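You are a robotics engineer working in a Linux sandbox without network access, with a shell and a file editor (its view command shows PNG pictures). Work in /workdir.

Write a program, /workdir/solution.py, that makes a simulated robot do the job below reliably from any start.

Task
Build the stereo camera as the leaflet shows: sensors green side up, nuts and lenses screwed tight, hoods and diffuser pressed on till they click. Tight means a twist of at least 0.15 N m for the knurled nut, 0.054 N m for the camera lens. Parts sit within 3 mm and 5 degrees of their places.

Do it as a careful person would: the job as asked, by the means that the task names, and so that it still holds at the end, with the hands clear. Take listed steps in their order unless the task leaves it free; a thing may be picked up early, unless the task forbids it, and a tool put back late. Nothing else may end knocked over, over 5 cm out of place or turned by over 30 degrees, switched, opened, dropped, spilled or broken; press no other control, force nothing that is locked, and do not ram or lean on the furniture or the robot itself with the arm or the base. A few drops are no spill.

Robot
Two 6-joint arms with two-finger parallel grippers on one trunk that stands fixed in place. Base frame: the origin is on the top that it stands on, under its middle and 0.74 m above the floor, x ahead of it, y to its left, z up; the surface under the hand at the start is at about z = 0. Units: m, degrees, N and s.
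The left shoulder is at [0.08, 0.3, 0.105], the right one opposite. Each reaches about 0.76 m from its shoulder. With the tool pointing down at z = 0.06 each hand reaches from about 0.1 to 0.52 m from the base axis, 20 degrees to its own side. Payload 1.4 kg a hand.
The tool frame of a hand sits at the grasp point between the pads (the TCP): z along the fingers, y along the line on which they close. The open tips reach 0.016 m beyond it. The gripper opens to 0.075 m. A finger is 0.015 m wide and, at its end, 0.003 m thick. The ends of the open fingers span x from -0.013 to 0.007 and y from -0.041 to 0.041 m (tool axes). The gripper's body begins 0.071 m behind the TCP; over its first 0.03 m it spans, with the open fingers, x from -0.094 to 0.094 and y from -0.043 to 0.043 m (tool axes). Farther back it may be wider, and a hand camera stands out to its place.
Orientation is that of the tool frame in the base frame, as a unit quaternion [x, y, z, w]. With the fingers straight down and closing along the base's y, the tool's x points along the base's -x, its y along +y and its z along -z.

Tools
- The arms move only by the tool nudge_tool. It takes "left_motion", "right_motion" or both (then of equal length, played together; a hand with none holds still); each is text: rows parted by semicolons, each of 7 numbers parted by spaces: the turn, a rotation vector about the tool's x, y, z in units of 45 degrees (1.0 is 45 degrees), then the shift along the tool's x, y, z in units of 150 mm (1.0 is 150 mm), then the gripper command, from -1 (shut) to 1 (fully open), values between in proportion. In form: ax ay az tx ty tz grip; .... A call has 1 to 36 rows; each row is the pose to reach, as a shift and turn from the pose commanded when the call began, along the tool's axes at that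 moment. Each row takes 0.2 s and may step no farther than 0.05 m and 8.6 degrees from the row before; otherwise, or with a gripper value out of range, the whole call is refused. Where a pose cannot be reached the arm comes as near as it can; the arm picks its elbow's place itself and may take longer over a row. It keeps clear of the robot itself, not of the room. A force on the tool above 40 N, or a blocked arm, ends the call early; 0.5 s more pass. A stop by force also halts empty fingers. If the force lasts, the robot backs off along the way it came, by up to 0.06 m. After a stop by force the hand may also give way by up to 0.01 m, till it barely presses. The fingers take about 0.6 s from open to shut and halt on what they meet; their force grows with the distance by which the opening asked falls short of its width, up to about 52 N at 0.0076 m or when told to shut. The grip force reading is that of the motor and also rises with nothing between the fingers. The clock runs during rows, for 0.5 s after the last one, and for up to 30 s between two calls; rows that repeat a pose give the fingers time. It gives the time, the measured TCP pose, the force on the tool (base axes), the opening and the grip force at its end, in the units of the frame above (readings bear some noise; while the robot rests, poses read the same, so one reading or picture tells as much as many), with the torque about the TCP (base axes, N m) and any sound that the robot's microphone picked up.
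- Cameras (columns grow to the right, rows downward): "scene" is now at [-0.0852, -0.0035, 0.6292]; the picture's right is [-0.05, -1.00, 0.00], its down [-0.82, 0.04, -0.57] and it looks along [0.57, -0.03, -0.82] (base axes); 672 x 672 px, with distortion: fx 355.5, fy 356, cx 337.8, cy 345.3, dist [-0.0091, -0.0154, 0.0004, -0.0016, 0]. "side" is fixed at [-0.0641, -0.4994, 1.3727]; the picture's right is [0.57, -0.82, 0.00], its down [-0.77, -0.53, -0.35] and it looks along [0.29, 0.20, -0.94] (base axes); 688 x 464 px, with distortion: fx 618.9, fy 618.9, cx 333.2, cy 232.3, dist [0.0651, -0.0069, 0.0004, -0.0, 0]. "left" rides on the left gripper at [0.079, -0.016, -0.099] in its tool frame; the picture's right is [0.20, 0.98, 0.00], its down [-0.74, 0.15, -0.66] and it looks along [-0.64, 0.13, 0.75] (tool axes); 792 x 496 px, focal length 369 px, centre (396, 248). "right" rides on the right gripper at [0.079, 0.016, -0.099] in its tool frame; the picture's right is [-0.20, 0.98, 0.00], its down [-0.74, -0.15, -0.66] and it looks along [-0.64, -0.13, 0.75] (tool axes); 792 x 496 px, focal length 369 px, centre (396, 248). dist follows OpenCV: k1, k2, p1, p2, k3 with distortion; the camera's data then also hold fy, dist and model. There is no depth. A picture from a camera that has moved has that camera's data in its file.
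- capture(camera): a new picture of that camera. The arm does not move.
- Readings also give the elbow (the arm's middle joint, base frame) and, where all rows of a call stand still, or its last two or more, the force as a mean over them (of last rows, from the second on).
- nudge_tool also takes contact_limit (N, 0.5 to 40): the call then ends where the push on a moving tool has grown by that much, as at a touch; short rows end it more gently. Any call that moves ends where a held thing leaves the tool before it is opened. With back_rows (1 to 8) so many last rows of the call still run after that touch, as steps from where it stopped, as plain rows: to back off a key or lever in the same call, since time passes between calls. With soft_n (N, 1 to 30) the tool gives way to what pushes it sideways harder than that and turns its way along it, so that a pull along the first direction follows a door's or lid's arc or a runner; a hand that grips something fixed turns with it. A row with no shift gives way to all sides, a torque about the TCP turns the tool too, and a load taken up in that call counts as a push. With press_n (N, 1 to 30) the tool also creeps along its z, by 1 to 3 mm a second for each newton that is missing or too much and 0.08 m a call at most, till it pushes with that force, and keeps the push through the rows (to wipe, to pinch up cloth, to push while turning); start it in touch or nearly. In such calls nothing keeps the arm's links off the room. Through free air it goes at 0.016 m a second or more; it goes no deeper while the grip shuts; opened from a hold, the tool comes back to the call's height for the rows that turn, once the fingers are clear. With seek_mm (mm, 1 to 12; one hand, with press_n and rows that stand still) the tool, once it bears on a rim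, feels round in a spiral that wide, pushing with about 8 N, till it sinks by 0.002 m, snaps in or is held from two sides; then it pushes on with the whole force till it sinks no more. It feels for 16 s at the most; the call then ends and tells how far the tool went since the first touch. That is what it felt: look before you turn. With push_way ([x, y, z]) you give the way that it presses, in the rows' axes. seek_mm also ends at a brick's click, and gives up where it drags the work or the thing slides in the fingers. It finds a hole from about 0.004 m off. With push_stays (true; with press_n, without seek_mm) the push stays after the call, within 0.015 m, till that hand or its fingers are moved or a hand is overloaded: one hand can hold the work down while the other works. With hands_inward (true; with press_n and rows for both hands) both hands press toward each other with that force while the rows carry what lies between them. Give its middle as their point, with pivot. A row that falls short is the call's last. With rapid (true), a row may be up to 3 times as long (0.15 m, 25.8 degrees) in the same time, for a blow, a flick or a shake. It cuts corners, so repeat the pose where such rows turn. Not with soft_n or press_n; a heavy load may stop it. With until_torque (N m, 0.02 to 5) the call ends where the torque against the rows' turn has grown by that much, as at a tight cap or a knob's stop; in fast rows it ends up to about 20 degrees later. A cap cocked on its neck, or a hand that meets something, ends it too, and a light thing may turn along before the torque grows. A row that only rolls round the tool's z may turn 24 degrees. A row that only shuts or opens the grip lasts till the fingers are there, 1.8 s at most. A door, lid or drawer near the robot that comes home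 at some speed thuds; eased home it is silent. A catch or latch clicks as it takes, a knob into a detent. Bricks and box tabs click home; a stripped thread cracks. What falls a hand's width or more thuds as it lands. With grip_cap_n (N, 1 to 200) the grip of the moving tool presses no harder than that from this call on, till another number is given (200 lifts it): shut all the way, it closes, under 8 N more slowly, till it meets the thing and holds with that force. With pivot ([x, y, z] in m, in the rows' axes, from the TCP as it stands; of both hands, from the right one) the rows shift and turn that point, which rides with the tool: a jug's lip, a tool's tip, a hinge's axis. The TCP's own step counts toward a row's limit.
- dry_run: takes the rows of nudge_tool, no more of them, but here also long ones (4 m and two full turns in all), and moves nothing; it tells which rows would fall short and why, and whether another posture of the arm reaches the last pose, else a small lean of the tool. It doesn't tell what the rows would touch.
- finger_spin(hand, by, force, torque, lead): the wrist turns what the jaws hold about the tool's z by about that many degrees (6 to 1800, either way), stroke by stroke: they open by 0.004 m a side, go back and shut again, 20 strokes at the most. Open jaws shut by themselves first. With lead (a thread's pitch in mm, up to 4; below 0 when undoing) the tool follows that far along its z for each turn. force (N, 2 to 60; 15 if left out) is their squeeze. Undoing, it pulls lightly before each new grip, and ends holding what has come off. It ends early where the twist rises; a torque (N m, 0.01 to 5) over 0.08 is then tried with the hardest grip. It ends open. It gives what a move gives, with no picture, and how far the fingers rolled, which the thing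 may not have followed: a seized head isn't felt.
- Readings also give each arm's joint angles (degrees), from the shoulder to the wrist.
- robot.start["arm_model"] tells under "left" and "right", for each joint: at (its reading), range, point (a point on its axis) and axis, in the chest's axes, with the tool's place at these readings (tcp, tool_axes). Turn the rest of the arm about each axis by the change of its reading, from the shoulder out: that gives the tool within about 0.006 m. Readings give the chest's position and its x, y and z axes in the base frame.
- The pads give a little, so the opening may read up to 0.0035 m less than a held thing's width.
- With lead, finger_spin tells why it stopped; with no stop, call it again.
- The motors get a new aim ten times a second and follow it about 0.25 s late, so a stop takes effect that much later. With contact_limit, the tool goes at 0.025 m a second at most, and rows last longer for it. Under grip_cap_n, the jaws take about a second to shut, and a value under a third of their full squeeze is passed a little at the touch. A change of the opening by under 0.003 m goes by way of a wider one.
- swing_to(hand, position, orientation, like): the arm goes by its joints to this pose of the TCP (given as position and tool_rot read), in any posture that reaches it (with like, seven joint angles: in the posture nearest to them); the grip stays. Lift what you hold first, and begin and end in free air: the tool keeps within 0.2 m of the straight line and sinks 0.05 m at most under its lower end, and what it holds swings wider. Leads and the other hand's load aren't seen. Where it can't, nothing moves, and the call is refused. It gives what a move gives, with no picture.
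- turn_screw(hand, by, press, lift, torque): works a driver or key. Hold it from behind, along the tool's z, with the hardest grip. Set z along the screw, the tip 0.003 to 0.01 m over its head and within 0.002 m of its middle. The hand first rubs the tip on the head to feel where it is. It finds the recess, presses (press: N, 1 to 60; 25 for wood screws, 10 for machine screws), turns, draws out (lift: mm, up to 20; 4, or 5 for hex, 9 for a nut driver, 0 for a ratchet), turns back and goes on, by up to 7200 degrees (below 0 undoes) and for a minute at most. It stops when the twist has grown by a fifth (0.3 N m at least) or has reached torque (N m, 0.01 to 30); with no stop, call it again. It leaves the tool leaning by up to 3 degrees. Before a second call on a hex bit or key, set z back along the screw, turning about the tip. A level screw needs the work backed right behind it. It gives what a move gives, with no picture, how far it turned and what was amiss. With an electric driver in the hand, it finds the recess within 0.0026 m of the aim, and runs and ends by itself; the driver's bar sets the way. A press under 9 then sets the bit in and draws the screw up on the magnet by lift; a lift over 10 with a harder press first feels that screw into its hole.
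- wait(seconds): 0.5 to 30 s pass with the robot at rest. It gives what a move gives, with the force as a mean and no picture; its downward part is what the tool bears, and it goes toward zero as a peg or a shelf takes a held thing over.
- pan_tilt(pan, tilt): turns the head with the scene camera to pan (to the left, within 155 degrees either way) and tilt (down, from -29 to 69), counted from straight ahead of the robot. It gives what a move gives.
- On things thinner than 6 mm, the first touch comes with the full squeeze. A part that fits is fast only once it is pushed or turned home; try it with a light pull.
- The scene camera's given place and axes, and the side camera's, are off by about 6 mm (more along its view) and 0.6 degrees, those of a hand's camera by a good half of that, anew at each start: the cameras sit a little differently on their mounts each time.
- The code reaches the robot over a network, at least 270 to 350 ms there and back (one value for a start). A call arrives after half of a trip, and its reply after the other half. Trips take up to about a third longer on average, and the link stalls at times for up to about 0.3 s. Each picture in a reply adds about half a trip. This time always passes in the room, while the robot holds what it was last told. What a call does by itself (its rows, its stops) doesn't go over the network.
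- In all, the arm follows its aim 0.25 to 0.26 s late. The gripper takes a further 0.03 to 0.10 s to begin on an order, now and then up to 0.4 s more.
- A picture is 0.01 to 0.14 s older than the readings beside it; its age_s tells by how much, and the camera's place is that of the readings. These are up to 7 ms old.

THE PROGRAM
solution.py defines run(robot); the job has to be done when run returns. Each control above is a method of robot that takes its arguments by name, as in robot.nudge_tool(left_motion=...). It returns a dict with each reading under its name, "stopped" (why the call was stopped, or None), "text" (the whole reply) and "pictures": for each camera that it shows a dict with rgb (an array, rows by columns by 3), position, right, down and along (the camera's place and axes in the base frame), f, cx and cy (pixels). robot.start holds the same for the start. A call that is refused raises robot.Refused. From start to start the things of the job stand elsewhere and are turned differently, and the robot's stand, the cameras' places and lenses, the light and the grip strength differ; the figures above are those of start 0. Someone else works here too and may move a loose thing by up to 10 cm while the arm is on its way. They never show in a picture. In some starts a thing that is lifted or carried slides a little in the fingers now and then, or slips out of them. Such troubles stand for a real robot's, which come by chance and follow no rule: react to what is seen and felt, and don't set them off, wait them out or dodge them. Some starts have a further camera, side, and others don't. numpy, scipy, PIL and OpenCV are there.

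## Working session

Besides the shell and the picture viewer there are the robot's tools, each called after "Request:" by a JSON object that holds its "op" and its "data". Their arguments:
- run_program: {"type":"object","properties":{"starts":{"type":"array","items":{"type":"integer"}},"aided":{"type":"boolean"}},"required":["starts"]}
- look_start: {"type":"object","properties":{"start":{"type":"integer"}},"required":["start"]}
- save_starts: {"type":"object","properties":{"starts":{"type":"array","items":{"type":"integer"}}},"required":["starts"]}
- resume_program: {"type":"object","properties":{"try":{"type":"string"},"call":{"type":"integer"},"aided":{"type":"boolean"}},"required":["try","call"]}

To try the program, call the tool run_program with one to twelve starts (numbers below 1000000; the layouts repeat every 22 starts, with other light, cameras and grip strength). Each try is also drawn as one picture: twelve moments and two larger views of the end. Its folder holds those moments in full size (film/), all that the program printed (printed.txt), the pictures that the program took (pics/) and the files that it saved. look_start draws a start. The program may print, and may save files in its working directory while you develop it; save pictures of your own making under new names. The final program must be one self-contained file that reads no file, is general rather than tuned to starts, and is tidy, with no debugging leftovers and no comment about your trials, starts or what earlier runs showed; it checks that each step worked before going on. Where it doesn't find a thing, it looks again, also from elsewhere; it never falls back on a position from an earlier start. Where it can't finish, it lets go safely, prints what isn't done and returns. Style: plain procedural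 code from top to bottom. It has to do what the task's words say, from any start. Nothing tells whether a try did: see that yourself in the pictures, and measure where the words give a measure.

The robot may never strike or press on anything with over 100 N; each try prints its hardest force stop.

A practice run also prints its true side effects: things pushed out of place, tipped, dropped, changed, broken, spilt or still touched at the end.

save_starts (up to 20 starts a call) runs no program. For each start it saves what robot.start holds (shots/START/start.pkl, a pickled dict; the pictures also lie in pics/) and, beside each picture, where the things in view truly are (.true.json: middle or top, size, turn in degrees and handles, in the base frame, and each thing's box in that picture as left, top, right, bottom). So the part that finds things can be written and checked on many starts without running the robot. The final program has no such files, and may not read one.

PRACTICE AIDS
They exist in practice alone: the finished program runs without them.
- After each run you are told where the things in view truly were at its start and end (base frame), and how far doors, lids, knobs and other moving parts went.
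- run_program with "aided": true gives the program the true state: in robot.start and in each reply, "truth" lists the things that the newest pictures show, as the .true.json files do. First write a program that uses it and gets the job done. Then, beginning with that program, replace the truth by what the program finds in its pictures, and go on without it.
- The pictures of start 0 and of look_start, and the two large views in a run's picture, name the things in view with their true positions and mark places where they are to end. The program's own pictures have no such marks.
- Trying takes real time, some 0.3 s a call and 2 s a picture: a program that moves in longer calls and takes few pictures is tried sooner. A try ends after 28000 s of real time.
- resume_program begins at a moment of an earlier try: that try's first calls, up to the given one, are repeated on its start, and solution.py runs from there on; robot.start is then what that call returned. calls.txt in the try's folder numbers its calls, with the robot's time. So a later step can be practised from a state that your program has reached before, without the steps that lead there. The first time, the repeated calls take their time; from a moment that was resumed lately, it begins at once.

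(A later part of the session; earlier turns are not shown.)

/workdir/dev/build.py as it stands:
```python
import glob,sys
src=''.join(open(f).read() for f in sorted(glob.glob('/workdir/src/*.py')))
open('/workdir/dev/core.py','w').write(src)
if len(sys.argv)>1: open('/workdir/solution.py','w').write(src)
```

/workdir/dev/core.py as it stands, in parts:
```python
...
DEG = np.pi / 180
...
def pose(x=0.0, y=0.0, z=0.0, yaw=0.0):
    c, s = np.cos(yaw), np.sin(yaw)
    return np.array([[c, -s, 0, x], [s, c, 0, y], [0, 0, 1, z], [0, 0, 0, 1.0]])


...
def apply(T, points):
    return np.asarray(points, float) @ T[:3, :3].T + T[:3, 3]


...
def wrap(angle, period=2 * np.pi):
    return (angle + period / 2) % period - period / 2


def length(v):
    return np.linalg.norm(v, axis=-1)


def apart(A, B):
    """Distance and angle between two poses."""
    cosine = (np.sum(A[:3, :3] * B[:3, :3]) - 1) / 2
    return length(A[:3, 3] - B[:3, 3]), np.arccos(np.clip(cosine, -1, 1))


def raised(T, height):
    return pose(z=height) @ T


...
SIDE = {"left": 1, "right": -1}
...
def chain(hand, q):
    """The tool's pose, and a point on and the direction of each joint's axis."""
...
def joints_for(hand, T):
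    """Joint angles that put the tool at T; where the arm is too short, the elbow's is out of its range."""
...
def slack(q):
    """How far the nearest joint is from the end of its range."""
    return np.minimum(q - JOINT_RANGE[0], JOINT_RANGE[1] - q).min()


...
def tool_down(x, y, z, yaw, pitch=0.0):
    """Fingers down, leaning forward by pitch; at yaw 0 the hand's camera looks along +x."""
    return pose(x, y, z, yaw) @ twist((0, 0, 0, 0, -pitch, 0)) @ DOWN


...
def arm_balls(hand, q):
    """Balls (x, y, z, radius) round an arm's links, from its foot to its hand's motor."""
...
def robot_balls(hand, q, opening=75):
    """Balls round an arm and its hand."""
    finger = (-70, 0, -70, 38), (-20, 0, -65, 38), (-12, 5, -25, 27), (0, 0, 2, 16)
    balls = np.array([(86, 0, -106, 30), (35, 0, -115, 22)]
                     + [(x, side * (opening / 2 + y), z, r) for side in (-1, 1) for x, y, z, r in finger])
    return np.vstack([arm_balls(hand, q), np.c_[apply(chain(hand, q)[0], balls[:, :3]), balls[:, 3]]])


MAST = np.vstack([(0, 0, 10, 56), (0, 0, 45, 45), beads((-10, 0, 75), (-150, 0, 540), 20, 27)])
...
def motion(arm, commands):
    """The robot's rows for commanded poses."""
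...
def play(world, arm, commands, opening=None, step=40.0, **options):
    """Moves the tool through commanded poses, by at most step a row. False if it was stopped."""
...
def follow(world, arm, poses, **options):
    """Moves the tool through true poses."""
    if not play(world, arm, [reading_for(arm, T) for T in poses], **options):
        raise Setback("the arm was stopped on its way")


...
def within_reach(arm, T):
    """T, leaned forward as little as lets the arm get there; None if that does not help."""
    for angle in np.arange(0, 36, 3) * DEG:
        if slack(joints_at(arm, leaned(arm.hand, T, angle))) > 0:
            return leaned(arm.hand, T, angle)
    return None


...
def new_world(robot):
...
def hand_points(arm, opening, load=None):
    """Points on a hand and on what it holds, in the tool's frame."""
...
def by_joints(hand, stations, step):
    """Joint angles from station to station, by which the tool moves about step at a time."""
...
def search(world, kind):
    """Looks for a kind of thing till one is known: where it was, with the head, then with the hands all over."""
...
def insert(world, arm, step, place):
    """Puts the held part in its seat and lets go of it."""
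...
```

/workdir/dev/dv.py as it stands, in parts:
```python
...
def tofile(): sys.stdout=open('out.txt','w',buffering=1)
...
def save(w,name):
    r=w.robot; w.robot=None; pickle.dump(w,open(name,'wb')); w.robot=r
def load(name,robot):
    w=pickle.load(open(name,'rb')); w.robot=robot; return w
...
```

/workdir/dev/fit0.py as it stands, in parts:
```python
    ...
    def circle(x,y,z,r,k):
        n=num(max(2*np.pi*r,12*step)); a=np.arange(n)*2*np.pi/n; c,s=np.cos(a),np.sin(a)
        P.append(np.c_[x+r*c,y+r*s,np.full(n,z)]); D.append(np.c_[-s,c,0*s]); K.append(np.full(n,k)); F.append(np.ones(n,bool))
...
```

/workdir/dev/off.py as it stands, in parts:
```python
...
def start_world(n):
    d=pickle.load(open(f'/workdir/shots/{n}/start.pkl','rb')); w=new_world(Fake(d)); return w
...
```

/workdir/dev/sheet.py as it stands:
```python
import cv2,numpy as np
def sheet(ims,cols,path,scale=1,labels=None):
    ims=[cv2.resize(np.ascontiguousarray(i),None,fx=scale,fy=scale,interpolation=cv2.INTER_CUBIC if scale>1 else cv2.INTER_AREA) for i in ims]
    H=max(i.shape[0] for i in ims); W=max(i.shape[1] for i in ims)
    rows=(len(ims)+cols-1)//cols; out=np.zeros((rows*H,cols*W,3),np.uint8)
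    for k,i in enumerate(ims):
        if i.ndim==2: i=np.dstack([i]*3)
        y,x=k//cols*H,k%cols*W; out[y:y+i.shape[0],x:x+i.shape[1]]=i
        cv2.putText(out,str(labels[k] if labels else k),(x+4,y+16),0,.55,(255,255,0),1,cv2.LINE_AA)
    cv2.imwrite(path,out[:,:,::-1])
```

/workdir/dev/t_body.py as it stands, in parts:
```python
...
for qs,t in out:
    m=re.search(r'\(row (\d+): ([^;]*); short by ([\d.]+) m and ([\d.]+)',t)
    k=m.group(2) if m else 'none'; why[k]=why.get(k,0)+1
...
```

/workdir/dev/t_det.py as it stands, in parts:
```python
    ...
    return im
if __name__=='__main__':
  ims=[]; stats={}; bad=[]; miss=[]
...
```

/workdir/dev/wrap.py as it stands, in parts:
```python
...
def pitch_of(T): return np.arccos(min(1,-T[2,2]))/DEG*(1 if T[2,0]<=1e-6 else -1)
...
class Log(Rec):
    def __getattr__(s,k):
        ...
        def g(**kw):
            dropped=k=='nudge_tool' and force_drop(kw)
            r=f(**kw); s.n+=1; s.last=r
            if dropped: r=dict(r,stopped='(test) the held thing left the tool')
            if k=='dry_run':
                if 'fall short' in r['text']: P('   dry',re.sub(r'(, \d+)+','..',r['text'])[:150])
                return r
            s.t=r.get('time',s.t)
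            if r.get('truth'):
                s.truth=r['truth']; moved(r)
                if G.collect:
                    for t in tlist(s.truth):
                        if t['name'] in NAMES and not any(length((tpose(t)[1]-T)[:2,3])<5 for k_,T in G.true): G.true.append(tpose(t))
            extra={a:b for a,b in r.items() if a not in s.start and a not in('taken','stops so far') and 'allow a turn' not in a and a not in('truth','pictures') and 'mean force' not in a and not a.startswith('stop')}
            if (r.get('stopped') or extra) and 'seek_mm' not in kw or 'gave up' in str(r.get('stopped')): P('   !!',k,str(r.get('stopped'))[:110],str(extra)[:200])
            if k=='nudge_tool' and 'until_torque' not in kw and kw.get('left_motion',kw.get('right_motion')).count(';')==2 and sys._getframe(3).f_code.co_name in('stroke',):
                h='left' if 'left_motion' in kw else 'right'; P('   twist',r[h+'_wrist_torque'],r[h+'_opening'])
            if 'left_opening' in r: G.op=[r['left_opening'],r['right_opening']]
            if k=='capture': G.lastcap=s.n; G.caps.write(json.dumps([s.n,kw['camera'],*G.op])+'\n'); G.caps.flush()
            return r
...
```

View /workdir/shots/19/pics/000_scene.png

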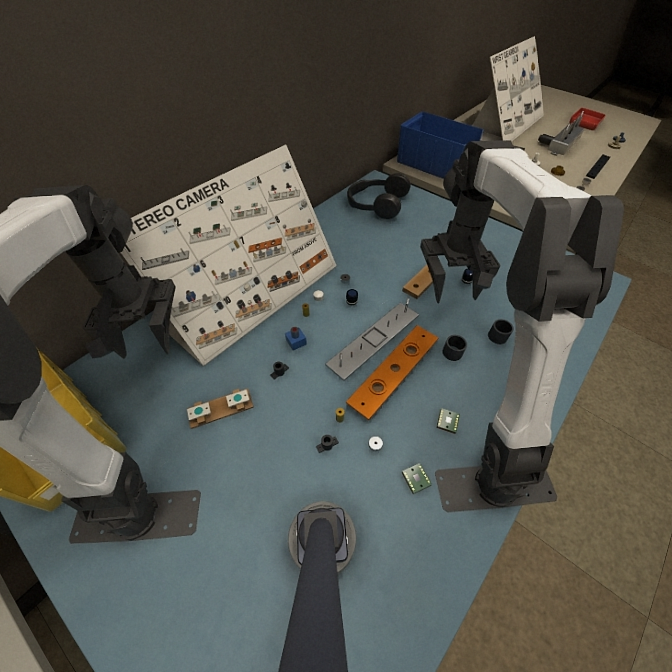

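```bash
cd /workdir; cp solution.py dev/stub_drops.py; cat > dev/x13.py <<'E'
import os
os.environ['OMP_NUM_THREADS']=os.environ['OPENBLAS_NUM_THREADS']='1'
from dv import *
def run(robot):
    tofile(); n=int(os.getcwd().split('start')[-1]); rnd=np.random.default_rng(n); w=new_world(robot); k=n//22
    L,R=w.arms['left'],w.arms['right']
    for a in (L,R):
        above=[within_reach(a,raised(a.command,z)) for z in np.arange(10,320-a.command[2,3],30)]; follow(w,a,[T for T in above if T is not None])
    bearing,lean=[(40,-18),(0,-18),(80,-18),(40,-45),(110,-18),(60,25)][k%6]
    for a,(b,l) in ((L,(bearing,lean)),(R,(0,-18))):
        q=DEG*np.array([SIDE[a.hand]*b,l,-44-.45*l,-8,0,0]); play(w,a,[chain(a.hand,x)[0] for x in by_joints(a.hand,[joints_for(a.hand,a.command),q],34)],[75,30][k%2])
    q0=joints_for('right',R.command); qL=joints_for('left',L.reading); out=[]; t0=time.time(); other=robot_balls('left',qL)
    while time.time()-t0<240:
        mode=rnd.integers(3); op=rnd.choice([20,48,75]); pts=hand_points(R,op)
        for _ in range(500):
            x,y=rnd.uniform(*[((-80,-200),(200,150)),((-80,-480),(260,-120)),((-20,80),(380,480))][mode])
            T=tool_down(x,y,rnd.uniform(14,130)if rnd.random()<.4 else rnd.uniform(14,40),rnd.uniform(0,6.28),rnd.uniform(-35,57)*DEG*(rnd.random()<.8))
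            q=joints_for('right',T)
            if slack(q)<.5*DEG: continue
            H=np.c_[apply(T,pts),np.zeros(len(pts))]; A=arm_balls('right',q); B=np.vstack([H,A[4:]])
            a,b=[(B,MAST),(H,A[:8]),(B,other)][mode]
            if -25<(length(a[:,None,:3]-b[:,:3])-a[:,3:]-b[:,3]).min()<25: break
        else: continue
        via=joints_for('right',pose(*rnd.normal(0,15,2),rnd.uniform(0,50))@pose(*70*(np.array([330,-180])-T[:2,3])/length(np.array([330,-180])-T[:2,3]))@T)
        if slack(via)<0: continue
        qs=np.vstack([np.linspace(q0,via,13)[1:],np.linspace(via,q,25)[1:]]); R.grip=op/37.5-1
        try: t=robot.dry_run(**motion(R,[chain('right',x)[0] for x in qs]))['text']
        except robot.Refused as e: print(e); continue
        out.append(dict(qs=qs,text=t,op=op,now=R.opening,qL=qL,opL=L.opening,mode=mode))
    pickle.dump(out,open('probe.pkl','wb')); print(len(out))
E
python dev/build.py; cat > solution.py <<'E'
import sys
sys.path.insert(0,'/workdir/dev')
from x13 import run
E
```

```text
(no output)
```

Request:
{"op": "run_program", "data": {"starts": [13,35,57,79,101,123]}}

```text
start 13: the program ran to its end; ended at 130 s after 412 calls; force stops 0; side effects: none; picture: runs/038_start13/film.png
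truly, at the start (base frame, m): camera back plate middle [0.376, 0.136, 0.027], turned -93.0 degrees; sensor board middle [0.543, 0.423, 0.004], turned 53.0 degrees; light filter middle [0.329, 0.385, 0.016], turned -68.0 degrees; lens holder middle [0.244, 0.306, 0.012], turned -14.0 degrees; brass spacer middle [0.469, 0.31, 0.015], turned 29.0 degrees; light filter middle [0.356, 0.316, 0.016], turned -68.0 degrees; lens holder middle [0.31, 0.518, 0.012], turned -32.0 degrees; brass spacer middle [0.49, -0.074, 0.015], turned 149.0 degrees; blue projector middle [0.495, 0.258, 0.023], turned 61.0 degrees; orange front plate middle [0.276, 0.133, 0.019], turned -87.0 degrees; knurled nut middle [0.207, 0.133, 0.008], turned 87.0 degrees; camera lens middle [0.474, -0.028, 0.017], turned -144.0 degrees; lens hood middle [0.31, -0.272, 0.018], turned -125.0 degrees; knurled nut middle [0.44, -0.083, 0.008], turned 127.0 degrees; camera lens middle [0.247, -0.153, 0.017], turned -40.0 degrees; lens hood middle [0.457, -0.182, 0.018], turned 127.0 degrees
truly, at the end (base frame, m): camera back plate middle [0.376, 0.136, 0.027], turned -93.0 degrees; sensor board middle [0.543, 0.423, 0.004], turned 53.0 degrees; light filter middle [0.329, 0.385, 0.016], turned -68.0 degrees; lens holder middle [0.244, 0.306, 0.012], turned -14.0 degrees; brass spacer middle [0.469, 0.31, 0.015], turned 29.0 degrees; sensor board middle [0.161, 0.414, 0.004], turned -90.0 degrees; light filter middle [0.356, 0.316, 0.016], turned -68.0 degrees; lens holder middle [0.31, 0.518, 0.012], turned -32.0 degrees; brass spacer middle [0.49, -0.074, 0.015], turned 149.0 degrees; blue projector middle [0.495, 0.258, 0.023], turned 61.0 degrees; orange front plate middle [0.276, 0.133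, 0.019], turned -87.0 degrees; knurled nut middle [0.207, 0.133, 0.008], turned 87.0 degrees; camera lens middle [0.474, -0.028, 0.017], turned -144.0 degrees; lens hood middle [0.31, -0.272, 0.018], turned -125.0 degrees; knurled nut middle [0.44, -0.083, 0.008], turned 127.0 degrees; camera lens middle [0.247, -0.153, 0.017], turned -40.0 degrees

start 35: the program ran to its end; ended at 142 s after 448 calls; force stops 0; side effects: none; picture: runs/038_start35/film.png
truly, at the start (base frame, m): camera back plate middle [0.376, 0.136, 0.027], turned -93.0 degrees; sensor board middle [0.543, 0.423, 0.004], turned 53.0 degrees; light filter middle [0.329, 0.385, 0.016], turned -68.0 degrees; lens holder middle [0.244, 0.306, 0.012], turned -14.0 degrees; brass spacer middle [0.469, 0.31, 0.015], turned 29.0 degrees; sensor board middle [0.161, 0.414, 0.004], turned -90.0 degrees; light filter middle [0.356, 0.316, 0.016], turned -68.0 degrees; lens holder middle [0.31, 0.518, 0.012], turned -32.0 degrees; brass spacer middle [0.49, -0.074, 0.015], turned 149.0 degrees; blue projector middle [0.495, 0.258, 0.023], turned 61.0 degrees; orange front plate middle [0.276, 0.133, 0.019], turned -87.0 degrees; knurled nut middle [0.207, 0.133, 0.008], turned 87.0 degrees; camera lens middle [0.474, -0.028, 0.017], turned -144.0 degrees; lens hood middle [0.31, -0.272, 0.018], turned -125.0 degrees; knurled nut middle [0.44, -0.083, 0.008], turned 127.0 degrees; camera lens middle [0.247, -0.153, 0.017], turned -40.0 degrees
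truly, at the end (base frame, m): camera back plate middle [0.376, 0.136, 0.027], turned -93.0 degrees; sensor board middle [0.543, 0.423, 0.004], turned 53.0 degrees; light filter middle [0.329, 0.385, 0.016], turned -68.0 degrees; lens holder middle [0.244, 0.306, 0.012], turned -14.0 degrees; brass spacer middle [0.469, 0.31, 0.015], turned 29.0 degrees; sensor board middle [0.161, 0.414, 0.004], turned -90.0 degrees; light filter middle [0.356, 0.316, 0.016], turned -68.0 degrees; lens holder middle [0.31, 0.518, 0.012], turned -32.0 degrees; brass spacer middle [0.49, -0.074, 0.015], turned 149.0 degrees; blue projector middle [0.495, 0.258, 0.023], turned 61.0 degrees; orange front plate middle [0.276, 0.133, 0.019], turned -87.0 degrees; knurled nut middle [0.207, 0.133, 0.008], turned 87.0 degrees; camera lens middle [0.474, -0.028, 0.017], turned -144.0 degrees; lens hood middle [0.31, -0.272, 0.018], turned -125.0 degrees; knurled nut middle [0.44, -0.083, 0.008], turned 127.0 degrees; camera lens middle [0.247, -0.153, 0.017], turned -40.0 degrees

start 57: the program ran to its end; ended at 134 s after 370 calls; force stops 0; side effects: none; picture: runs/038_start57/film.png
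truly, at the start (base frame, m): camera back plate middle [0.376, 0.136, 0.027], turned -93.0 degrees; sensor board middle [0.543, 0.423, 0.004], turned 53.0 degrees; light filter middle [0.329, 0.385, 0.016], turned -68.0 degrees; lens holder middle [0.244, 0.306, 0.012], turned -14.0 degrees; brass spacer middle [0.469, 0.31, 0.015], turned 29.0 degrees; sensor board middle [0.161, 0.414, 0.004], turned -90.0 degrees; light filter middle [0.356, 0.316, 0.016], turned -68.0 degrees; lens holder middle [0.31, 0.518, 0.012], turned -32.0 degrees; brass spacer middle [0.49, -0.074, 0.015], turned 149.0 degrees; blue projector middle [0.495, 0.258, 0.023], turned 61.0 degrees; orange front plate middle [0.276, 0.133, 0.019], turned -87.0 degrees; knurled nut middle [0.207, 0.133, 0.008], turned 87.0 degrees; camera lens middle [0.474, -0.028, 0.017], turned -144.0 degrees; lens hood middle [0.31, -0.272, 0.018], turned -125.0 degrees; knurled nut middle [0.44, -0.083, 0.008], turned 127.0 degrees; camera lens middle [0.247, -0.153, 0.017], turned -40.0 degrees
truly, at the end (base frame, m): camera back plate middle [0.376, 0.136, 0.027], turned -93.0 degrees; sensor board middle [0.543, 0.423, 0.004], turned 53.0 degrees; light filter middle [0.329, 0.385, 0.016], turned -68.0 degrees; lens holder middle [0.244, 0.306, 0.012], turned -14.0 degrees; brass spacer middle [0.469, 0.31, 0.015], turned 29.0 degrees; sensor board middle [0.161, 0.414, 0.004], turned -90.0 degrees; light filter middle [0.356, 0.316, 0.016], turned -68.0 degrees; lens holder middle [0.31, 0.518, 0.012], turned -32.0 degrees; brass spacer middle [0.49, -0.074, 0.015], turned 149.0 degrees; blue projector middle [0.495, 0.258, 0.023], turned 61.0 degrees; orange front plate middle [0.276, 0.133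, 0.019], turned -87.0 degrees; knurled nut middle [0.207, 0.133, 0.008], turned 87.0 degrees; camera lens middle [0.474, -0.028, 0.017], turned -144.0 degrees; lens hood middle [0.31, -0.272, 0.018], turned -125.0 degrees; knurled nut middle [0.44, -0.083, 0.008], turned 127.0 degrees; camera lens middle [0.247, -0.153, 0.017], turned -40.0 degrees

start 79: the program ran to its end; ended at 152 s after 390 calls; force stops 0; side effects: none; picture: runs/038_start79/film.png
truly, at the start (base frame, m): camera back plate middle [0.376, 0.136, 0.027], turned -93.0 degrees; sensor board middle [0.543, 0.423, 0.004], turned 53.0 degrees; light filter middle [0.329, 0.385, 0.016], turned -68.0 degrees; lens holder middle [0.244, 0.306, 0.012], turned -14.0 degrees; brass spacer middle [0.469, 0.31, 0.015], turned 29.0 degrees; sensor board middle [0.161, 0.414, 0.004], turned -90.0 degrees; light filter middle [0.356, 0.316, 0.016], turned -68.0 degrees; lens holder middle [0.31, 0.518, 0.012], turned -32.0 degrees; brass spacer middle [0.49, -0.074, 0.015], turned 149.0 degrees; blue projector middle [0.495, 0.258, 0.023], turned 61.0 degrees; orange front plate middle [0.276, 0.133, 0.019], turned -87.0 degrees; knurled nut middle [0.207, 0.133, 0.008], turned 87.0 degrees; camera lens middle [0.474, -0.028, 0.017], turned -144.0 degrees; lens hood middle [0.31, -0.272, 0.018], turned -125.0 degrees; knurled nut middle [0.44, -0.083, 0.008], turned 127.0 degrees; camera lens middle [0.247, -0.153, 0.017], turned -40.0 degrees
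truly, at the end (base frame, m): camera back plate middle [0.376, 0.136, 0.027], turned -93.0 degrees; sensor board middle [0.543, 0.423, 0.004], turned 53.0 degrees; light filter middle [0.329, 0.385, 0.016], turned -68.0 degrees; lens holder middle [0.244, 0.306, 0.012], turned -14.0 degrees; brass spacer middle [0.469, 0.31, 0.015], turned 29.0 degrees; sensor board middle [0.161, 0.414, 0.004], turned -90.0 degrees; light filter middle [0.356, 0.316, 0.016], turned -68.0 degrees; lens holder middle [0.31, 0.518, 0.012], turned -32.0 degrees; brass spacer middle [0.49, -0.074, 0.015], turned 149.0 degrees; blue projector middle [0.495, 0.258, 0.023], turned 61.0 degrees; orange front plate middle [0.276, 0.133, 0.019], turned -87.0 degrees; knurled nut middle [0.207, 0.133, 0.008], turned 87.0 degrees; camera lens middle [0.474, -0.028, 0.017], turned -144.0 degrees; lens hood middle [0.31, -0.272, 0.018], turned -125.0 degrees; knurled nut middle [0.44, -0.083, 0.008], turned 127.0 degrees; camera lens middle [0.247, -0.153, 0.017], turned -40.0 degrees

start 101: the program ran to its end; ended at 137 s after 384 calls; force stops 0; side effects: none; picture: runs/038_start101/film.png
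truly, at the start (base frame, m): camera back plate middle [0.376, 0.136, 0.027], turned -93.0 degrees; sensor board middle [0.543, 0.423, 0.004], turned 53.0 degrees; light filter middle [0.329, 0.385, 0.016], turned -68.0 degrees; lens holder middle [0.244, 0.306, 0.012], turned -14.0 degrees; brass spacer middle [0.469, 0.31, 0.015], turned 29.0 degrees; sensor board middle [0.161, 0.414, 0.004], turned -90.0 degrees; light filter middle [0.356, 0.316, 0.016], turned -68.0 degrees; lens holder middle [0.31, 0.518, 0.012], turned -32.0 degrees; brass spacer middle [0.49, -0.074, 0.015], turned 149.0 degrees; blue projector middle [0.495, 0.258, 0.023], turned 61.0 degrees; orange front plate middle [0.276, 0.133, 0.019], turned -87.0 degrees; knurled nut middle [0.207, 0.133, 0.008], turned 87.0 degrees; camera lens middle [0.474, -0.028, 0.017], turned -144.0 degrees; lens hood middle [0.31, -0.272, 0.018], turned -125.0 degrees; knurled nut middle [0.44, -0.083, 0.008], turned 127.0 degrees; camera lens middle [0.247, -0.153, 0.017], turned -40.0 degrees
truly, at the end (base frame, m): camera back plate middle [0.376, 0.136, 0.027], turned -93.0 degrees; sensor board middle [0.543, 0.423, 0.004], turned 53.0 degrees; light filter middle [0.329, 0.385, 0.016], turned -68.0 degrees; lens holder middle [0.244, 0.306, 0.012], turned -14.0 degrees; brass spacer middle [0.469, 0.31, 0.015], turned 29.0 degrees; sensor board middle [0.161, 0.414, 0.004], turned -90.0 degrees; light filter middle [0.356, 0.316, 0.016], turned -68.0 degrees; lens holder middle [0.31, 0.518, 0.012], turned -32.0 degrees; brass spacer middle [0.49, -0.074, 0.015], turned 149.0 degrees; blue projector middle [0.495, 0.258, 0.023], turned 61.0 degrees; orange front plate middle [0.276, 0.133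, 0.019], turned -87.0 degrees; knurled nut middle [0.207, 0.133, 0.008], turned 87.0 degrees; camera lens middle [0.474, -0.028, 0.017], turned -144.0 degrees; lens hood middle [0.31, -0.272, 0.018], turned -125.0 degrees; knurled nut middle [0.44, -0.083, 0.008], turned 127.0 degrees; camera lens middle [0.247, -0.153, 0.017], turned -40.0 degrees

start 123: the program ran to its end; ended at 155 s after 380 calls; force stops 0; side effects: none; picture: runs/038_start123/film.png
truly, at the start (base frame, m): camera back plate middle [0.376, 0.136, 0.027], turned -93.0 degrees; sensor board middle [0.543, 0.423, 0.004], turned 53.0 degrees; light filter middle [0.329, 0.385, 0.016], turned -68.0 degrees; lens holder middle [0.244, 0.306, 0.012], turned -14.0 degrees; brass spacer middle [0.469, 0.31, 0.015], turned 29.0 degrees; sensor board middle [0.161, 0.414, 0.004], turned -90.0 degrees; light filter middle [0.356, 0.316, 0.016], turned -68.0 degrees; lens holder middle [0.31, 0.518, 0.012], turned -32.0 degrees; brass spacer middle [0.49, -0.074, 0.015], turned 149.0 degrees; blue projector middle [0.495, 0.258, 0.023], turned 61.0 degrees; orange front plate middle [0.276, 0.133, 0.019], turned -87.0 degrees; knurled nut middle [0.207, 0.133, 0.008], turned 87.0 degrees; camera lens middle [0.474, -0.028, 0.017], turned -144.0 degrees; lens hood middle [0.31, -0.272, 0.018], turned -125.0 degrees; knurled nut middle [0.44, -0.083, 0.008], turned 127.0 degrees; camera lens middle [0.247, -0.153, 0.017], turned -40.0 degrees
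truly, at the end (base frame, m): camera back plate middle [0.376, 0.136, 0.027], turned -93.0 degrees; sensor board middle [0.543, 0.423, 0.004], turned 53.0 degrees; light filter middle [0.329, 0.385, 0.016], turned -68.0 degrees; lens holder middle [0.244, 0.306, 0.012], turned -14.0 degrees; brass spacer middle [0.469, 0.31, 0.015], turned 29.0 degrees; sensor board middle [0.161, 0.414, 0.004], turned -90.0 degrees; light filter middle [0.356, 0.316, 0.016], turned -68.0 degrees; lens holder middle [0.31, 0.518, 0.012], turned -32.0 degrees; brass spacer middle [0.49, -0.074, 0.015], turned 149.0 degrees; blue projector middle [0.495, 0.258, 0.023], turned 61.0 degrees; orange front plate middle [0.276, 0.133, 0.019], turned -87.0 degrees; knurled nut middle [0.207, 0.133, 0.008], turned 87.0 degrees; camera lens middle [0.474, -0.028, 0.017], turned -144.0 degrees; lens hood middle [0.31, -0.272, 0.018], turned -125.0 degrees; knurled nut middle [0.44, -0.083, 0.008], turned 127.0 degrees; camera lens middle [0.247, -0.153, 0.017], turned -40.0 degrees
```

```bash
cd /workdir/dev; cat > t_body2.py <<'E'
from off import *
import re,collections
D=[d for f in glob.glob('../runs/038_*/probe.pkl') for d in pickle.load(open(f,'rb'))]
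why=collections.Counter()
for d in D:
    m=re.search(r'\(row (\d+): ([^;]*); short by ([\d.]+) m and ([\d.]+)',d['text'])
    d['row']=int(m[1])-1 if m else 36; d['why']=m[2] if m else 'none'; d['short']=float(m[3])*1000 if m else 0
    why[d['mode'],d['why'],d['row']>11]+=1
if __name__=='__main__':
    for k in sorted(why): print(k,why[k])
    seen=set()
    for d in D:
        t=re.sub(r'[\d.]+','N',re.sub(r'(, \d+)+','',d['text']))
        if t not in seen: seen.add(t); print(d['text'][:420].replace('\n',' | ') if len(seen)<5 else t[-200:])
E
python t_body2.py
```

```text
(np.int64(0), 'none', True) 236
(np.int64(0), 'the arm would meet the other arm', False) 3
(np.int64(0), 'the arm would meet the other arm', True) 6
(np.int64(0), "the arm would meet the robot's body", False) 212
(np.int64(0), "the arm would meet the robot's body", True) 347
(np.int64(1), 'none', True) 208
(np.int64(1), "the arm would meet the robot's body", False) 274
(np.int64(1), "the arm would meet the robot's body", True) 214
(np.int64(2), 'none', True) 187
(np.int64(2), 'the arm would meet the other arm', False) 49
(np.int64(2), 'the arm would meet the other arm', True) 179
(np.int64(2), "the arm would meet the robot's body", False) 90
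(np.int64(2), "the arm would meet the robot's body", True) 355
right hand would fall short: row 12, 13, 14, 15, 16, 17, 18, 19, 20, 21, 22, 23, 24, 25, 26, 27, 28, 29, 30, 31, 32, 33, 34, 35, 36 (row 12: the arm would meet the other arm; short by 0.024 m and 2.0 degrees; no clear posture reaches the last pose from here; it does with the tool turned by [21.0, 21.0, 5.0] degrees about the base axes)
right hand would fall short: row 15, 16, 17, 18, 19, 20, 21, 22, 23, 24, 25, 26, 27, 28, 29, 30, 31, 32, 33, 34, 35, 36 (row 15: the arm would meet the robot's body; short by 0.004 m and 0.0 degrees; another posture of the arm reaches the last pose)
right hand would fall short: row 27, 28, 29, 30, 31, 32, 33, 34, 35, 36 (row 27: the arm would meet the robot's body; short by 0.006 m and 0.0 degrees; no clear posture reaches the last pose from here)
right hand would fall short: row 25, 26, 27, 28, 29, 30, 31, 32, 33, 34, 35, 36 (row 25: the arm would meet the robot's body; short by 0.004 m and 0.0 degrees; no clear posture reaches the last pose from here; it does with the tool turned by [-8.0, 12.0, 2.0] degrees about the base axes)
t: row N (row N: the arm would meet the robot's body; short by N m and N degrees; no clear posture reaches the last pose from here; it does with the tool turned by [N, -N] degrees about the base axes)
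every row is in reach
right hand would fall short: row N (row N: the arm would meet the other arm; short by N m and N degrees; no clear posture reaches the last pose from here)
short: row N (row N: the arm would meet the robot's body; short by N m and N degrees; no clear posture reaches the last pose from here; it does with the tool turned by [N] degrees about the base axes)
ow N (row N: the arm would meet the robot's body; short by N m and N degrees; no clear posture reaches the last pose from here; it does with the tool turned by [N, -N, -N] degrees about the base axes)
: row N (row N: the arm would meet the robot's body; short by N m and N degrees; no clear posture reaches the last pose from here; it does with the tool turned by [-N, -N] degrees about the base axes)
l short: row N (row N: the arm would meet the other arm; short by N m and N degrees; no clear posture reaches the last pose from here; it does with the tool turned by [-N] degrees about the base axes)
w N (row N: the arm would meet the robot's body; short by N m and N degrees; no clear posture reaches the last pose from here; it does with the tool turned by [-N, -N, -N] degrees about the base axes)
: row N (row N: the arm would meet the other arm; short by N m and N degrees; no clear posture reaches the last pose from here; it does with the tool turned by [N, -N, -N] degrees about the base axes)
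hort: row N (row N: the arm would meet the other arm; short by N m and N degrees; no clear posture reaches the last pose from here; it does with the tool turned by [N, -N] degrees about the base axes)
right hand would fall short: row N (row N: the arm would meet the other arm; short by N m and N degrees; another posture of the arm reaches the last pose)
 row N (row N: the arm would meet the other arm; short by N m and N degrees; no clear posture reaches the last pose from here; it does with the tool turned by [-N, -N, -N] degrees about the base axes)
```

```bash
cd /workdir/dev; cat > t_body3.py <<'E'
from t_body2 import *
S=[]
for d in D:
    i=d['row']
    if i==36: S.append((d,d['qs'][35],0))
    elif i>0:
        a,b=d['qs'][i-1],d['qs'][i]; step=apart(chain('right',a)[0],chain('right',b)[0])[0]
        if i>11: S+= [(d,a,0),(d,b,1)]
        else: S+=[(d,a,0),(d,b,1)]
def gaps(d,q):
    pts=hand_points(A,d['op']); T=chain('right',q)[0]; H=np.c_[apply(T,pts),np.zeros(len(pts))]; L=arm_balls('right',q); B=np.vstack([H,L[4:]])
    out=[]
    for a,b in ((B,MAST),(H,L[:8]),(B,robot_balls('left',d['qL'],d['opL']))):
        g=length(a[:,None,:3]-b[:,:3])-a[:,3:]-b[:,3]; j,k=np.unravel_index(g.argmin(),g.shape); out.append((g.min(),j-len(H),k,*(pts[j] if j<len(H) else (0,0,0))))
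    return out
A=start_world(13).arms['right']
if __name__=='__main__':
    R=[]
    for d,q,y in S:
        if y and d['row']>11:
            g=gaps(d,q); c=2 if 'other' in d['why'] else int(g[1][0]<g[0][0]); R.append((c,d['op'],d['now'],*g[c]))
    R=np.array(R); np.set_printoptions(precision=0)
    for c in range(3):
        r=R[R[:,0]==c]; print(c,len(r),np.percentile(r[:,3],[0,5,25,50,75,95,100]))
        for op in (20,48,75): print('  op',op,[f'{np.median(r[(r[:,1]==op)&((r[:,2]>50)==big),3]):.0f}' for big in (0,1)])
        for k in np.unique(r[:,5]):
            s=r[r[:,5]==k]
            if len(s)>8: print('  ball',k,len(s),np.percentile(s[:,3],[5,50,95]))
        key=[('link',int(x[4])) if x[4]>=0 else ('cam' if x[6]>50 else 'body' if x[8]<-70 else 'finger',int(x[6]//30),int(x[8]//30)) for x in r]
        for k in sorted(set(key),key=str):
            s=r[[a==k for a in key]]
            if len(s)>8: print('  ',k,len(s),np.percentile(s[:,3],[5,50,95]))
E
python t_body3.py
```

```text
0 698 [-24.  -9.   2.  19.  67. 108. 144.]
  op 20 ['33', '26']
  op 48 ['10', '22']
  op 75 ['11', '9']
  ball 0.0 103 [ -5.  29. 117.]
  ball 1.0 258 [-11.  23.  95.]
  ball 3.0 47 [-4.  4. 49.]
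  ball 4.0 54 [-10.   1.  68.]
  ball 5.0 38 [-6.  1. 53.]
  ball 6.0 30 [-13.  -1. 116.]
  ball 7.0 25 [-13.  11.  90.]
  ball 8.0 40 [ -4.  88. 130.]
  ball 9.0 13 [  7.  93. 144.]
  ball 10.0 50 [  7.  66. 111.]
  ball 11.0 36 [  7.  59. 109.]
   ('body', -4, -3) 15 [-3.  5. 27.]
   ('body', 0, -3) 10 [-10.  39. 110.]
   ('cam', 2, -4) 46 [-10.  -1.  74.]
   ('cam', 3, -4) 151 [-6. 30. 99.]
   ('finger', -1, -2) 27 [ -9.  13. 101.]
   ('finger', -1, 0) 19 [-16.   2.  27.]
   ('finger', -2, -2) 16 [ -8.   7. 115.]
   ('finger', -3, -2) 11 [-16.   7.  51.]
   ('finger', -4, -2) 107 [-10.   3.  67.]
   ('finger', 0, -2) 58 [ -6.  69. 101.]
   ('finger', 0, 0) 55 [ -9.   9. 111.]
   ('link', 11) 39 [ 0.  9. 15.]
   ('link', 3) 39 [ 69.  97. 137.]
   ('link', 6) 41 [ 21.  84. 131.]
   ('link', 7) 39 [13. 55. 86.]
1 218 [-24. -13.  -5.  -1.  10.  25.  41.]
  op 20 ['-2', '2']
  op 48 ['-5', '2']
  op 75 ['-3', '-0']
  ball 1.0 162 [-13.   0.  26.]
  ball 2.0 28 [-10.  -3.   3.]
  ball 3.0 20 [-14.  -2.  21.]
   ('body', -1, -3) 14 [-9. 10. 25.]
   ('body', 0, -3) 28 [-19.   8.  22.]
   ('body', 0, -4) 14 [-12.   2.  18.]
   ('cam', 2, -4) 29 [-11.  -3.   3.]
   ('cam', 3, -4) 64 [-12.  -2.   8.]
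   ('finger', 0, -2) 16 [-8.  4. 36.]
2 185 [-17.  -8.   3.   7.  14.  51. 110.]
  op 20 ['7', '7']
  op 48 ['6', '8']
  op 75 ['6', '6']
  ball 1.0 35 [-4. 11. 69.]
  ball 2.0 21 [-15.   1.  46.]
  ball 3.0 35 [-9.  4. 35.]
  ball 4.0 55 [ 1.  7. 12.]
  ball 5.0 14 [-4. 12. 40.]
  ball 6.0 9 [11. 14. 21.]
  ball 8.0 15 [-4. 11. 24.]
   ('body', -4, -3) 13 [-2. 11. 47.]
   ('finger', -4, -2) 18 [-15.  -2.  15.]
   ('link', 11) 114 [-0.  7. 38.]
```

```bash
cd /workdir/dev; cat > t_body4.py <<'E'
from t_body3 import *
R=[]
for d,q,y in S:
    if y and d['row']>11:
        g=gaps(d,q); m=min(x[0] for x in g)
        T=chain('right',q)[0]; H=apply(T,hand_points(A,d['op'])); L=arm_balls('right',q)
        R.append((m,'other' in d['why'],d['op'],d['short'],*T[:3,3],wrap.pitch_of(T),*q/DEG,*H[H[:,2].argmin()],(L[4:,2]-L[4:,3]).min()))
R=np.array(R); np.set_printoptions(precision=0); r=R[R[:,0]>30]; print(len(r),len(R)); print(r[::9].astype(int))
im=np.full((900,700,3),255,np.uint8)
for x in R: cv2.circle(im,(int(350-x[5]*.7),int(600-x[4]*1.)),3,(0,0,255) if x[0]>30 else (0,160,0),-1)
cv2.imwrite('../view/c.png',im)
E
python t_body4.py
```

```text
124 1101
[[ 35   0  48   6 219 193  39  40  80  49 -33 -30 -38 -67 228 167  23 123]
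 [ 41   1  48   4 120 166  26 -17  92  37  -7 -36 -15 112 135 144  12  93]
 [ 30   0  48   4 172 219  34  52  85  32   5 -83 -30 -26  61 120  17 107]
 [ 30   0  48   5 129 181  38  39  84  25   8 -72 -10 -12 156 175  22 124]
 [ 63   0  20   4  44 162  46 -25  78  52 -35 -11  24 -76  44 175  32 101]
 [ 48   0  48   6 104 173  32  -2  90  44 -25 -19  -2 107 113 148  17 115]
 [ 37   0  20   3 128 200  64 -30  95  42 -18 -32 -29 107 133 188  49 109]
 [ 38   0  75   4  70 170  44  22  88  34 -12 -45   1   4 110 173  27 137]
 [ 43   0  48   5 102 170  55 -29  70  51 -33 -13  29 -81 108 197  41 103]
 [ 47   0  20   4  93 150  47   0  80  47 -35 -12   0 -66  89 162  31 131]
 [ 34   0  48   4 105 128  25  -6  92  39 -14 -24  -6  82 109 154  10 104]
 [ 33   0  48   3 107 178  43 -29  69  55 -38 -12  29 -80 112 205  29  90]
 [ 35   0  75   5 170 152  29 -16  86  37  -9 -33 -16 107 184 115  14  96]
 [ 48   0  20   5  91 181  35  47  81  22  18 -85  16  16  77 184  19 114]]
```

```bash
cd /workdir/dev; cat > t_body5.py <<'E'
from t_body3 import *
from scipy.optimize import least_squares
S2=[(d,q,y) for d,q,y in S if d['row']>11]
# move colliding sample to the estimated boundary
N=len(S2); TT=np.array([chain('right',q)[0] for d,q,y in S2]); LL=np.array([arm_balls('right',q) for d,q,y in S2]); OL=np.array([arm_balls('left',d['qL']) for d,q,y in S2])
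Y=np.array([y for d,q,y in S2]); OP=np.array([d['op'] for d,q,y in S2]); NOW=np.array([d['now'] for d,q,y in S2])
F0=np.array([(-70,0,-70,38),(-20,0,-65,38),(-12,5,-25,27),(0,0,2,16),(-40,5,-45,25)],float); C0=np.array([(86,16,-106,30),(35,0,-115,22),(-44,0,-85,35)],float)
x0=np.r_[F0.ravel(),C0.ravel(), .5,.5,.5,.5,.5, 0,  37,101,10, 48,105,  56,20,45,60, 0,0, 0,0,0,0,0]
names='k0 k1 k2 k3 k4 now  px py pz br bz mr mz mr2 mz2 dmast mx dupper dfore dwrist dmotor dother'.split()
def cyl(P,cx,cy,r,top):
    a=np.hypot(P[...,0]-cx,P[...,1]-cy)-r; b=P[...,2]-top
    return np.hypot(np.maximum(a,0),np.maximum(b,0))+np.minimum(np.maximum(a,b),0)
def seg(P,a,b):
    ab=b-a; t=np.clip(((P-a)*ab).sum(-1)/(ab*ab).sum(-1),0,1); return length(P-a-t[...,None]*ab)
def model(x,detail=False):
    F=x[:20].reshape(5,4); C=x[20:32].reshape(3,4); p=dict(zip(names,x[32:])); k=x[32:37]; op=OP+p['now']*(NOW-OP)
    B=np.zeros((N,13,4))
    for i,s in enumerate((1,-1)):
        B[:,5*i:5*i+5]=F; B[:,5*i:5*i+5,1]=s*(F[:,1]+op[:,None]*k)
    B[:,10:]=C; B[...,:3]=np.einsum('nij,nkj->nki',TT[:,:3,:3],B[...,:3])+TT[:,None,:3,3]
    L=LL[:,4:].copy(); L[:,:4,3]+=p['dupper']; L[:,4:11,3]+=p['dfore']; L[:,11:13,3]+=p['dwrist']; L[:,13,3]+=p['dmotor']
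    A_=np.concatenate([B,L],1); P=A_[...,:3]; r=A_[...,3]
    dx=np.abs(P[...,0]-60)-p['px']; dy=np.abs(np.abs(P[...,1])-300)-p['py']; dz=P[...,2]-p['pz']; D3=np.stack([dx,dy,dz],-1)
    plate=length(np.maximum(D3,0))+np.minimum(D3.max(-1),0)
    base=np.minimum(cyl(P,60,300,p['br'],p['bz']),cyl(P,60,-300,p['br'],p['bz'])); base[:,13:17]=999
    foot=np.minimum(cyl(P,0,0,p['mr'],p['mz']),cyl(P,0,0,p['mr2'],p['mz2']))
    mast=seg(P,np.array([-10+p['mx'],0,75]),np.array([-150+p['mx'],0,540.]))-27-p['dmast']
    own=seg(P,LL[:,None,1,:3],LL[:,None,7,:3])-45-p['dupper']; own[:,13:24]=999
    oth=np.minimum(seg(P,OL[:,None,1,:3],OL[:,None,7,:3])-45-p['dupper'],seg(P,OL[:,None,8,:3],OL[:,None,14,:3])-42-p['dfore'])-p['dother']
    G_=np.stack([plate,base,foot,mast,own,oth],-1)-r[...,None]
    if detail: return G_
    return G_.reshape(N,-1).min(1)
sig=np.r_[np.full(32,25.),np.full(5,.5),.5,np.full(16,30.)]
def res(x):
    g=model(x); return np.r_[np.where(Y,np.maximum(g+1,0),np.maximum(1-g,0))/2,(x-x0)/sig]
def report(x):
    g=model(x); print('false free',np.percentile(g[Y==1],[50,75,90,95,99]),'false hit',np.percentile(g[Y==0],[1,5,10,25,50]))
if __name__=='__main__':
    report(x0); x=least_squares(res,x0,loss='soft_l1',x_scale=sig,diff_step=None,max_nfev=40).x; report(x); np.set_printoptions(precision=1)
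    print(x[:32].reshape(8,4)); print({k:round(v,1) for k,v in zip(names,x[32:].tolist())}); np.save('body.npy',x)
    G_=model(x,True)[Y==1]; a=G_.reshape(len(G_),-1).argmin(1); print(np.bincount(a%6),np.bincount(a//6))
E
time python t_body5.py
```

```text
false free [ 2.41 11.68 21.19 25.71 35.07] false hit [-25.09 -17.93 -13.47  -5.92   5.09]
false free [-1.04  1.18  4.03  7.22 24.  ] false hit [-9.11 -4.51 -2.36  0.23  2.93]
[[ -78.1   13.6  -65.6   51.5]
 [  -9.1    7.9  -64.6   56.1]
 [   5.2   10.2  -23.6   36.7]
 [  -2.8    0.2    9.    39.1]
 [ -34.     5.6  -25.8   42.8]
 [  86.6   18.9 -113.8   45. ]
 [  82.7   27.5 -101.9   34.8]
 [ -44.    -0.   -85.    35. ]]
{'k0': 0.4, 'k1': 0.5, 'k2': 0.5, 'k3': 0.5, 'k4': 0.5, 'now': 1.0, 'px': 8.9, 'py': 81.1, 'pz': 39.0, 'br': 22.3, 'bz': 77.2, 'mr': 22.5, 'mz': 30.6, 'mr2': 0.6, 'mz2': 80.8, 'dmast': -32.3, 'mx': 3.0, 'dupper': -31.3, 'dfore': -24.9, 'dwrist': 40.0, 'dmotor': 0.0, 'dother': -2.0}
[427  24 198 163 148 141] [107  48  75 140  63  66  36  23 113  57 152  43   0   0   0   0   0   0   0   0   0   0   0   0 173   5]
real	1m14.002s
user	1m10.080s
sys	0m7.287s
```

```bash
cd /workdir/dev; cat > t_body6.py <<'E'
from t_body3 import *
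from scipy.optimize import least_squares
S2=S; N=len(S2); TT=np.array([chain('right',q)[0] for d,q,y in S2]); LL=np.array([arm_balls('right',q) for d,q,y in S2]); OL=np.array([arm_balls('left',d['qL']) for d,q,y in S2])
AX=np.array([chain('right',q)[2][4] for d,q,y in S2]); PT=np.array([chain('right',q)[1][4] for d,q,y in S2])
Y=np.array([y for d,q,y in S2]); NOW=np.array([d['now'] for d,q,y in S2])
P0=dict(f0=(-78,10,-66,30),f1=(-9,8,-65,34),f2=(5,10,-24,15),f3=(-3,0,9,16),f4=(-34,6,-26,20),c0=(86,19,-114,23),c1=(80,25,-100,14),c2=(-44,0,-120,30),
  plate=(84,25,36),base=(70,46),foot=(15,50),mast=(-7,75,-147,18),links=(37,38,45,42,35))
keys=list(P0); cut=np.cumsum([len(P0[k]) for k in keys])[:-1]; x0=np.concatenate([P0[k] for k in keys]).astype(float)
def model(x,detail=False):
    p=dict(zip(keys,np.split(x,cut))); F=np.array([p[f'f{i}'] for i in range(5)]); B=np.zeros((N,13,4))
    for i,s in enumerate((1,-1)):
        B[:,5*i:5*i+5]=F; B[:,5*i:5*i+5,1]=s*(F[:,1]+NOW[:,None]/2)
    B[:,10:]=[p['c0'],p['c1'],p['c2']]; B[...,:3]=np.einsum('nij,nkj->nki',TT[:,:3,:3],B[...,:3])+TT[:,None,:3,3]
    up,fo,wx,w1,w2=p['links']; L=LL[:,8:17].copy(); L[:,:7,3]=fo; L[:,7,:3]=PT+wx*AX; L[:,7,3]=w1; L[:,8,3]=w2
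    A_=np.concatenate([B,L],1)
    def seg(a,b,r):
        ab=b-a; P=A_[...,:3]; t=np.clip(((P-a)*ab).sum(-1)/((ab*ab).sum(-1)+1e-9),0,1); return length(P-a-t[...,None]*ab)-r-A_[...,3]
    v=np.array; py,pz,pr=p['plate']
    plate=np.minimum(*[seg(v([60,y-py,pz]),v([60,y+py,pz]),pr) for y in(-300,300)])
    base=np.minimum(*[seg(v([60,y,20.]),v([60,y,p['base'][0]]),p['base'][1]) for y in(-300,300)])
    foot=seg(v([0,0,p['foot'][0]]),v([0,0,p['foot'][0]]),p['foot'][1]); m=p['mast']; mast=seg(v([m[0],0,m[1]]),v([m[2],0,540.]),m[3])
    own=seg(LL[:,None,1,:3],LL[:,None,7,:3],up); own[:,13:]=999
    oth=np.minimum(seg(OL[:,None,1,:3],OL[:,None,7,:3],up),seg(OL[:,None,8,:3],OL[:,None,14,:3],fo))
    G_=np.stack([plate,base,foot,mast,own,oth],-1)
    return G_ if detail else G_.reshape(N,-1).min(1)
sig=np.full(len(x0),20.); sig[15]=.5
def res(x):
    g=model(x); return np.r_[np.where(Y,np.maximum(g+1,0),np.maximum(1-g,0))/2,(x-x0)/sig]
def report(x):
    g=model(x); print('false free',np.percentile(g[Y==1],[50,75,90,95,99]),'false hit',np.percentile(g[Y==0],[1,5,10,25,50]))
if __name__=='__main__':
    report(x0); x=least_squares(res,x0,loss='soft_l1',x_scale=sig,max_nfev=40).x; report(x)
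    print({k:np.round(v).astype(int).tolist() for k,v in zip(keys,np.split(x,cut))}); np.save('body.npy',x)
    G_=model(x,True)[Y==1]; a=G_.reshape(len(G_),-1).argmin(1); print(np.bincount(a%6),np.bincount(a//6))
    g=model(x); i=np.flatnonzero((Y==1)&(g>14)); print(len(i))
    for k in i[::5]: print(int(g[k]),S2[k][0]['why'][-9:],TT[k][:3,3].astype(int),(S2[k][1]/DEG).astype(int),(S2[k][0]['qL']/DEG).astype(int)[:2])
E
time python t_body6.py
```

```text
false free [-4.61  0.54  7.76 12.78 22.53] false hit [-12.35  -8.2   -5.07  -0.88   5.91]
false free [-2.77  0.18  3.47  6.27 23.89] false hit [-9.15 -4.26 -1.87  0.72  5.37]
{'f0': [-72, 8, -71, 31], 'f1': [2, 21, -67, 15], 'f2': [5, 11, -25, 11], 'f3': [-2, -1, 7, 15], 'f4': [-32, 6, -25, 17], 'c0': [86, 18, -117, 19], 'c1': [84, 22, -97, 9], 'c2': [-44, 0, -120, 30], 'plate': [72, 35, 37], 'base': [71, 44], 'foot': [26, 48], 'mast': [2, 74, -176, 22], 'links': [39, 43, 61, 38, 45]}
[582  13 153 447 349 185] [182  63  98 236  76 101  49  36 181  78 340  56   0   0   0   0   0   5   3   5 218   2]
40
15 other arm [ 2 88 55] [ 96  28  -6 -27  -6 -50] [-138  -14]
28 other arm [ 52 137  63] [ 92  32 -14 -29 -17 -56] [-138  -14]
36 other arm [-11 114  35] [ 93  35 -11 -23   0 -85] [-138  -14]
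33 other arm [155 117  66] [ 94  37  -9 -23 -32  83] [-138  -14]
27 other arm [ 74 137  59] [ 93  37 -20 -16   0  93] [-138  -14]
20 other arm [ 70 100  40] [ 89  40 -21 -19   0  14] [-138  -14]
15 other arm [136 135  32] [ 90  40 -16 -23 -11  86] [-138  -14]
18 other arm [ 99 115 144] [ 83  24 -19 -23  10  29] [ 79 -18]
real	1m39.294s
user	1m38.000s
sys	0m4.400s
```

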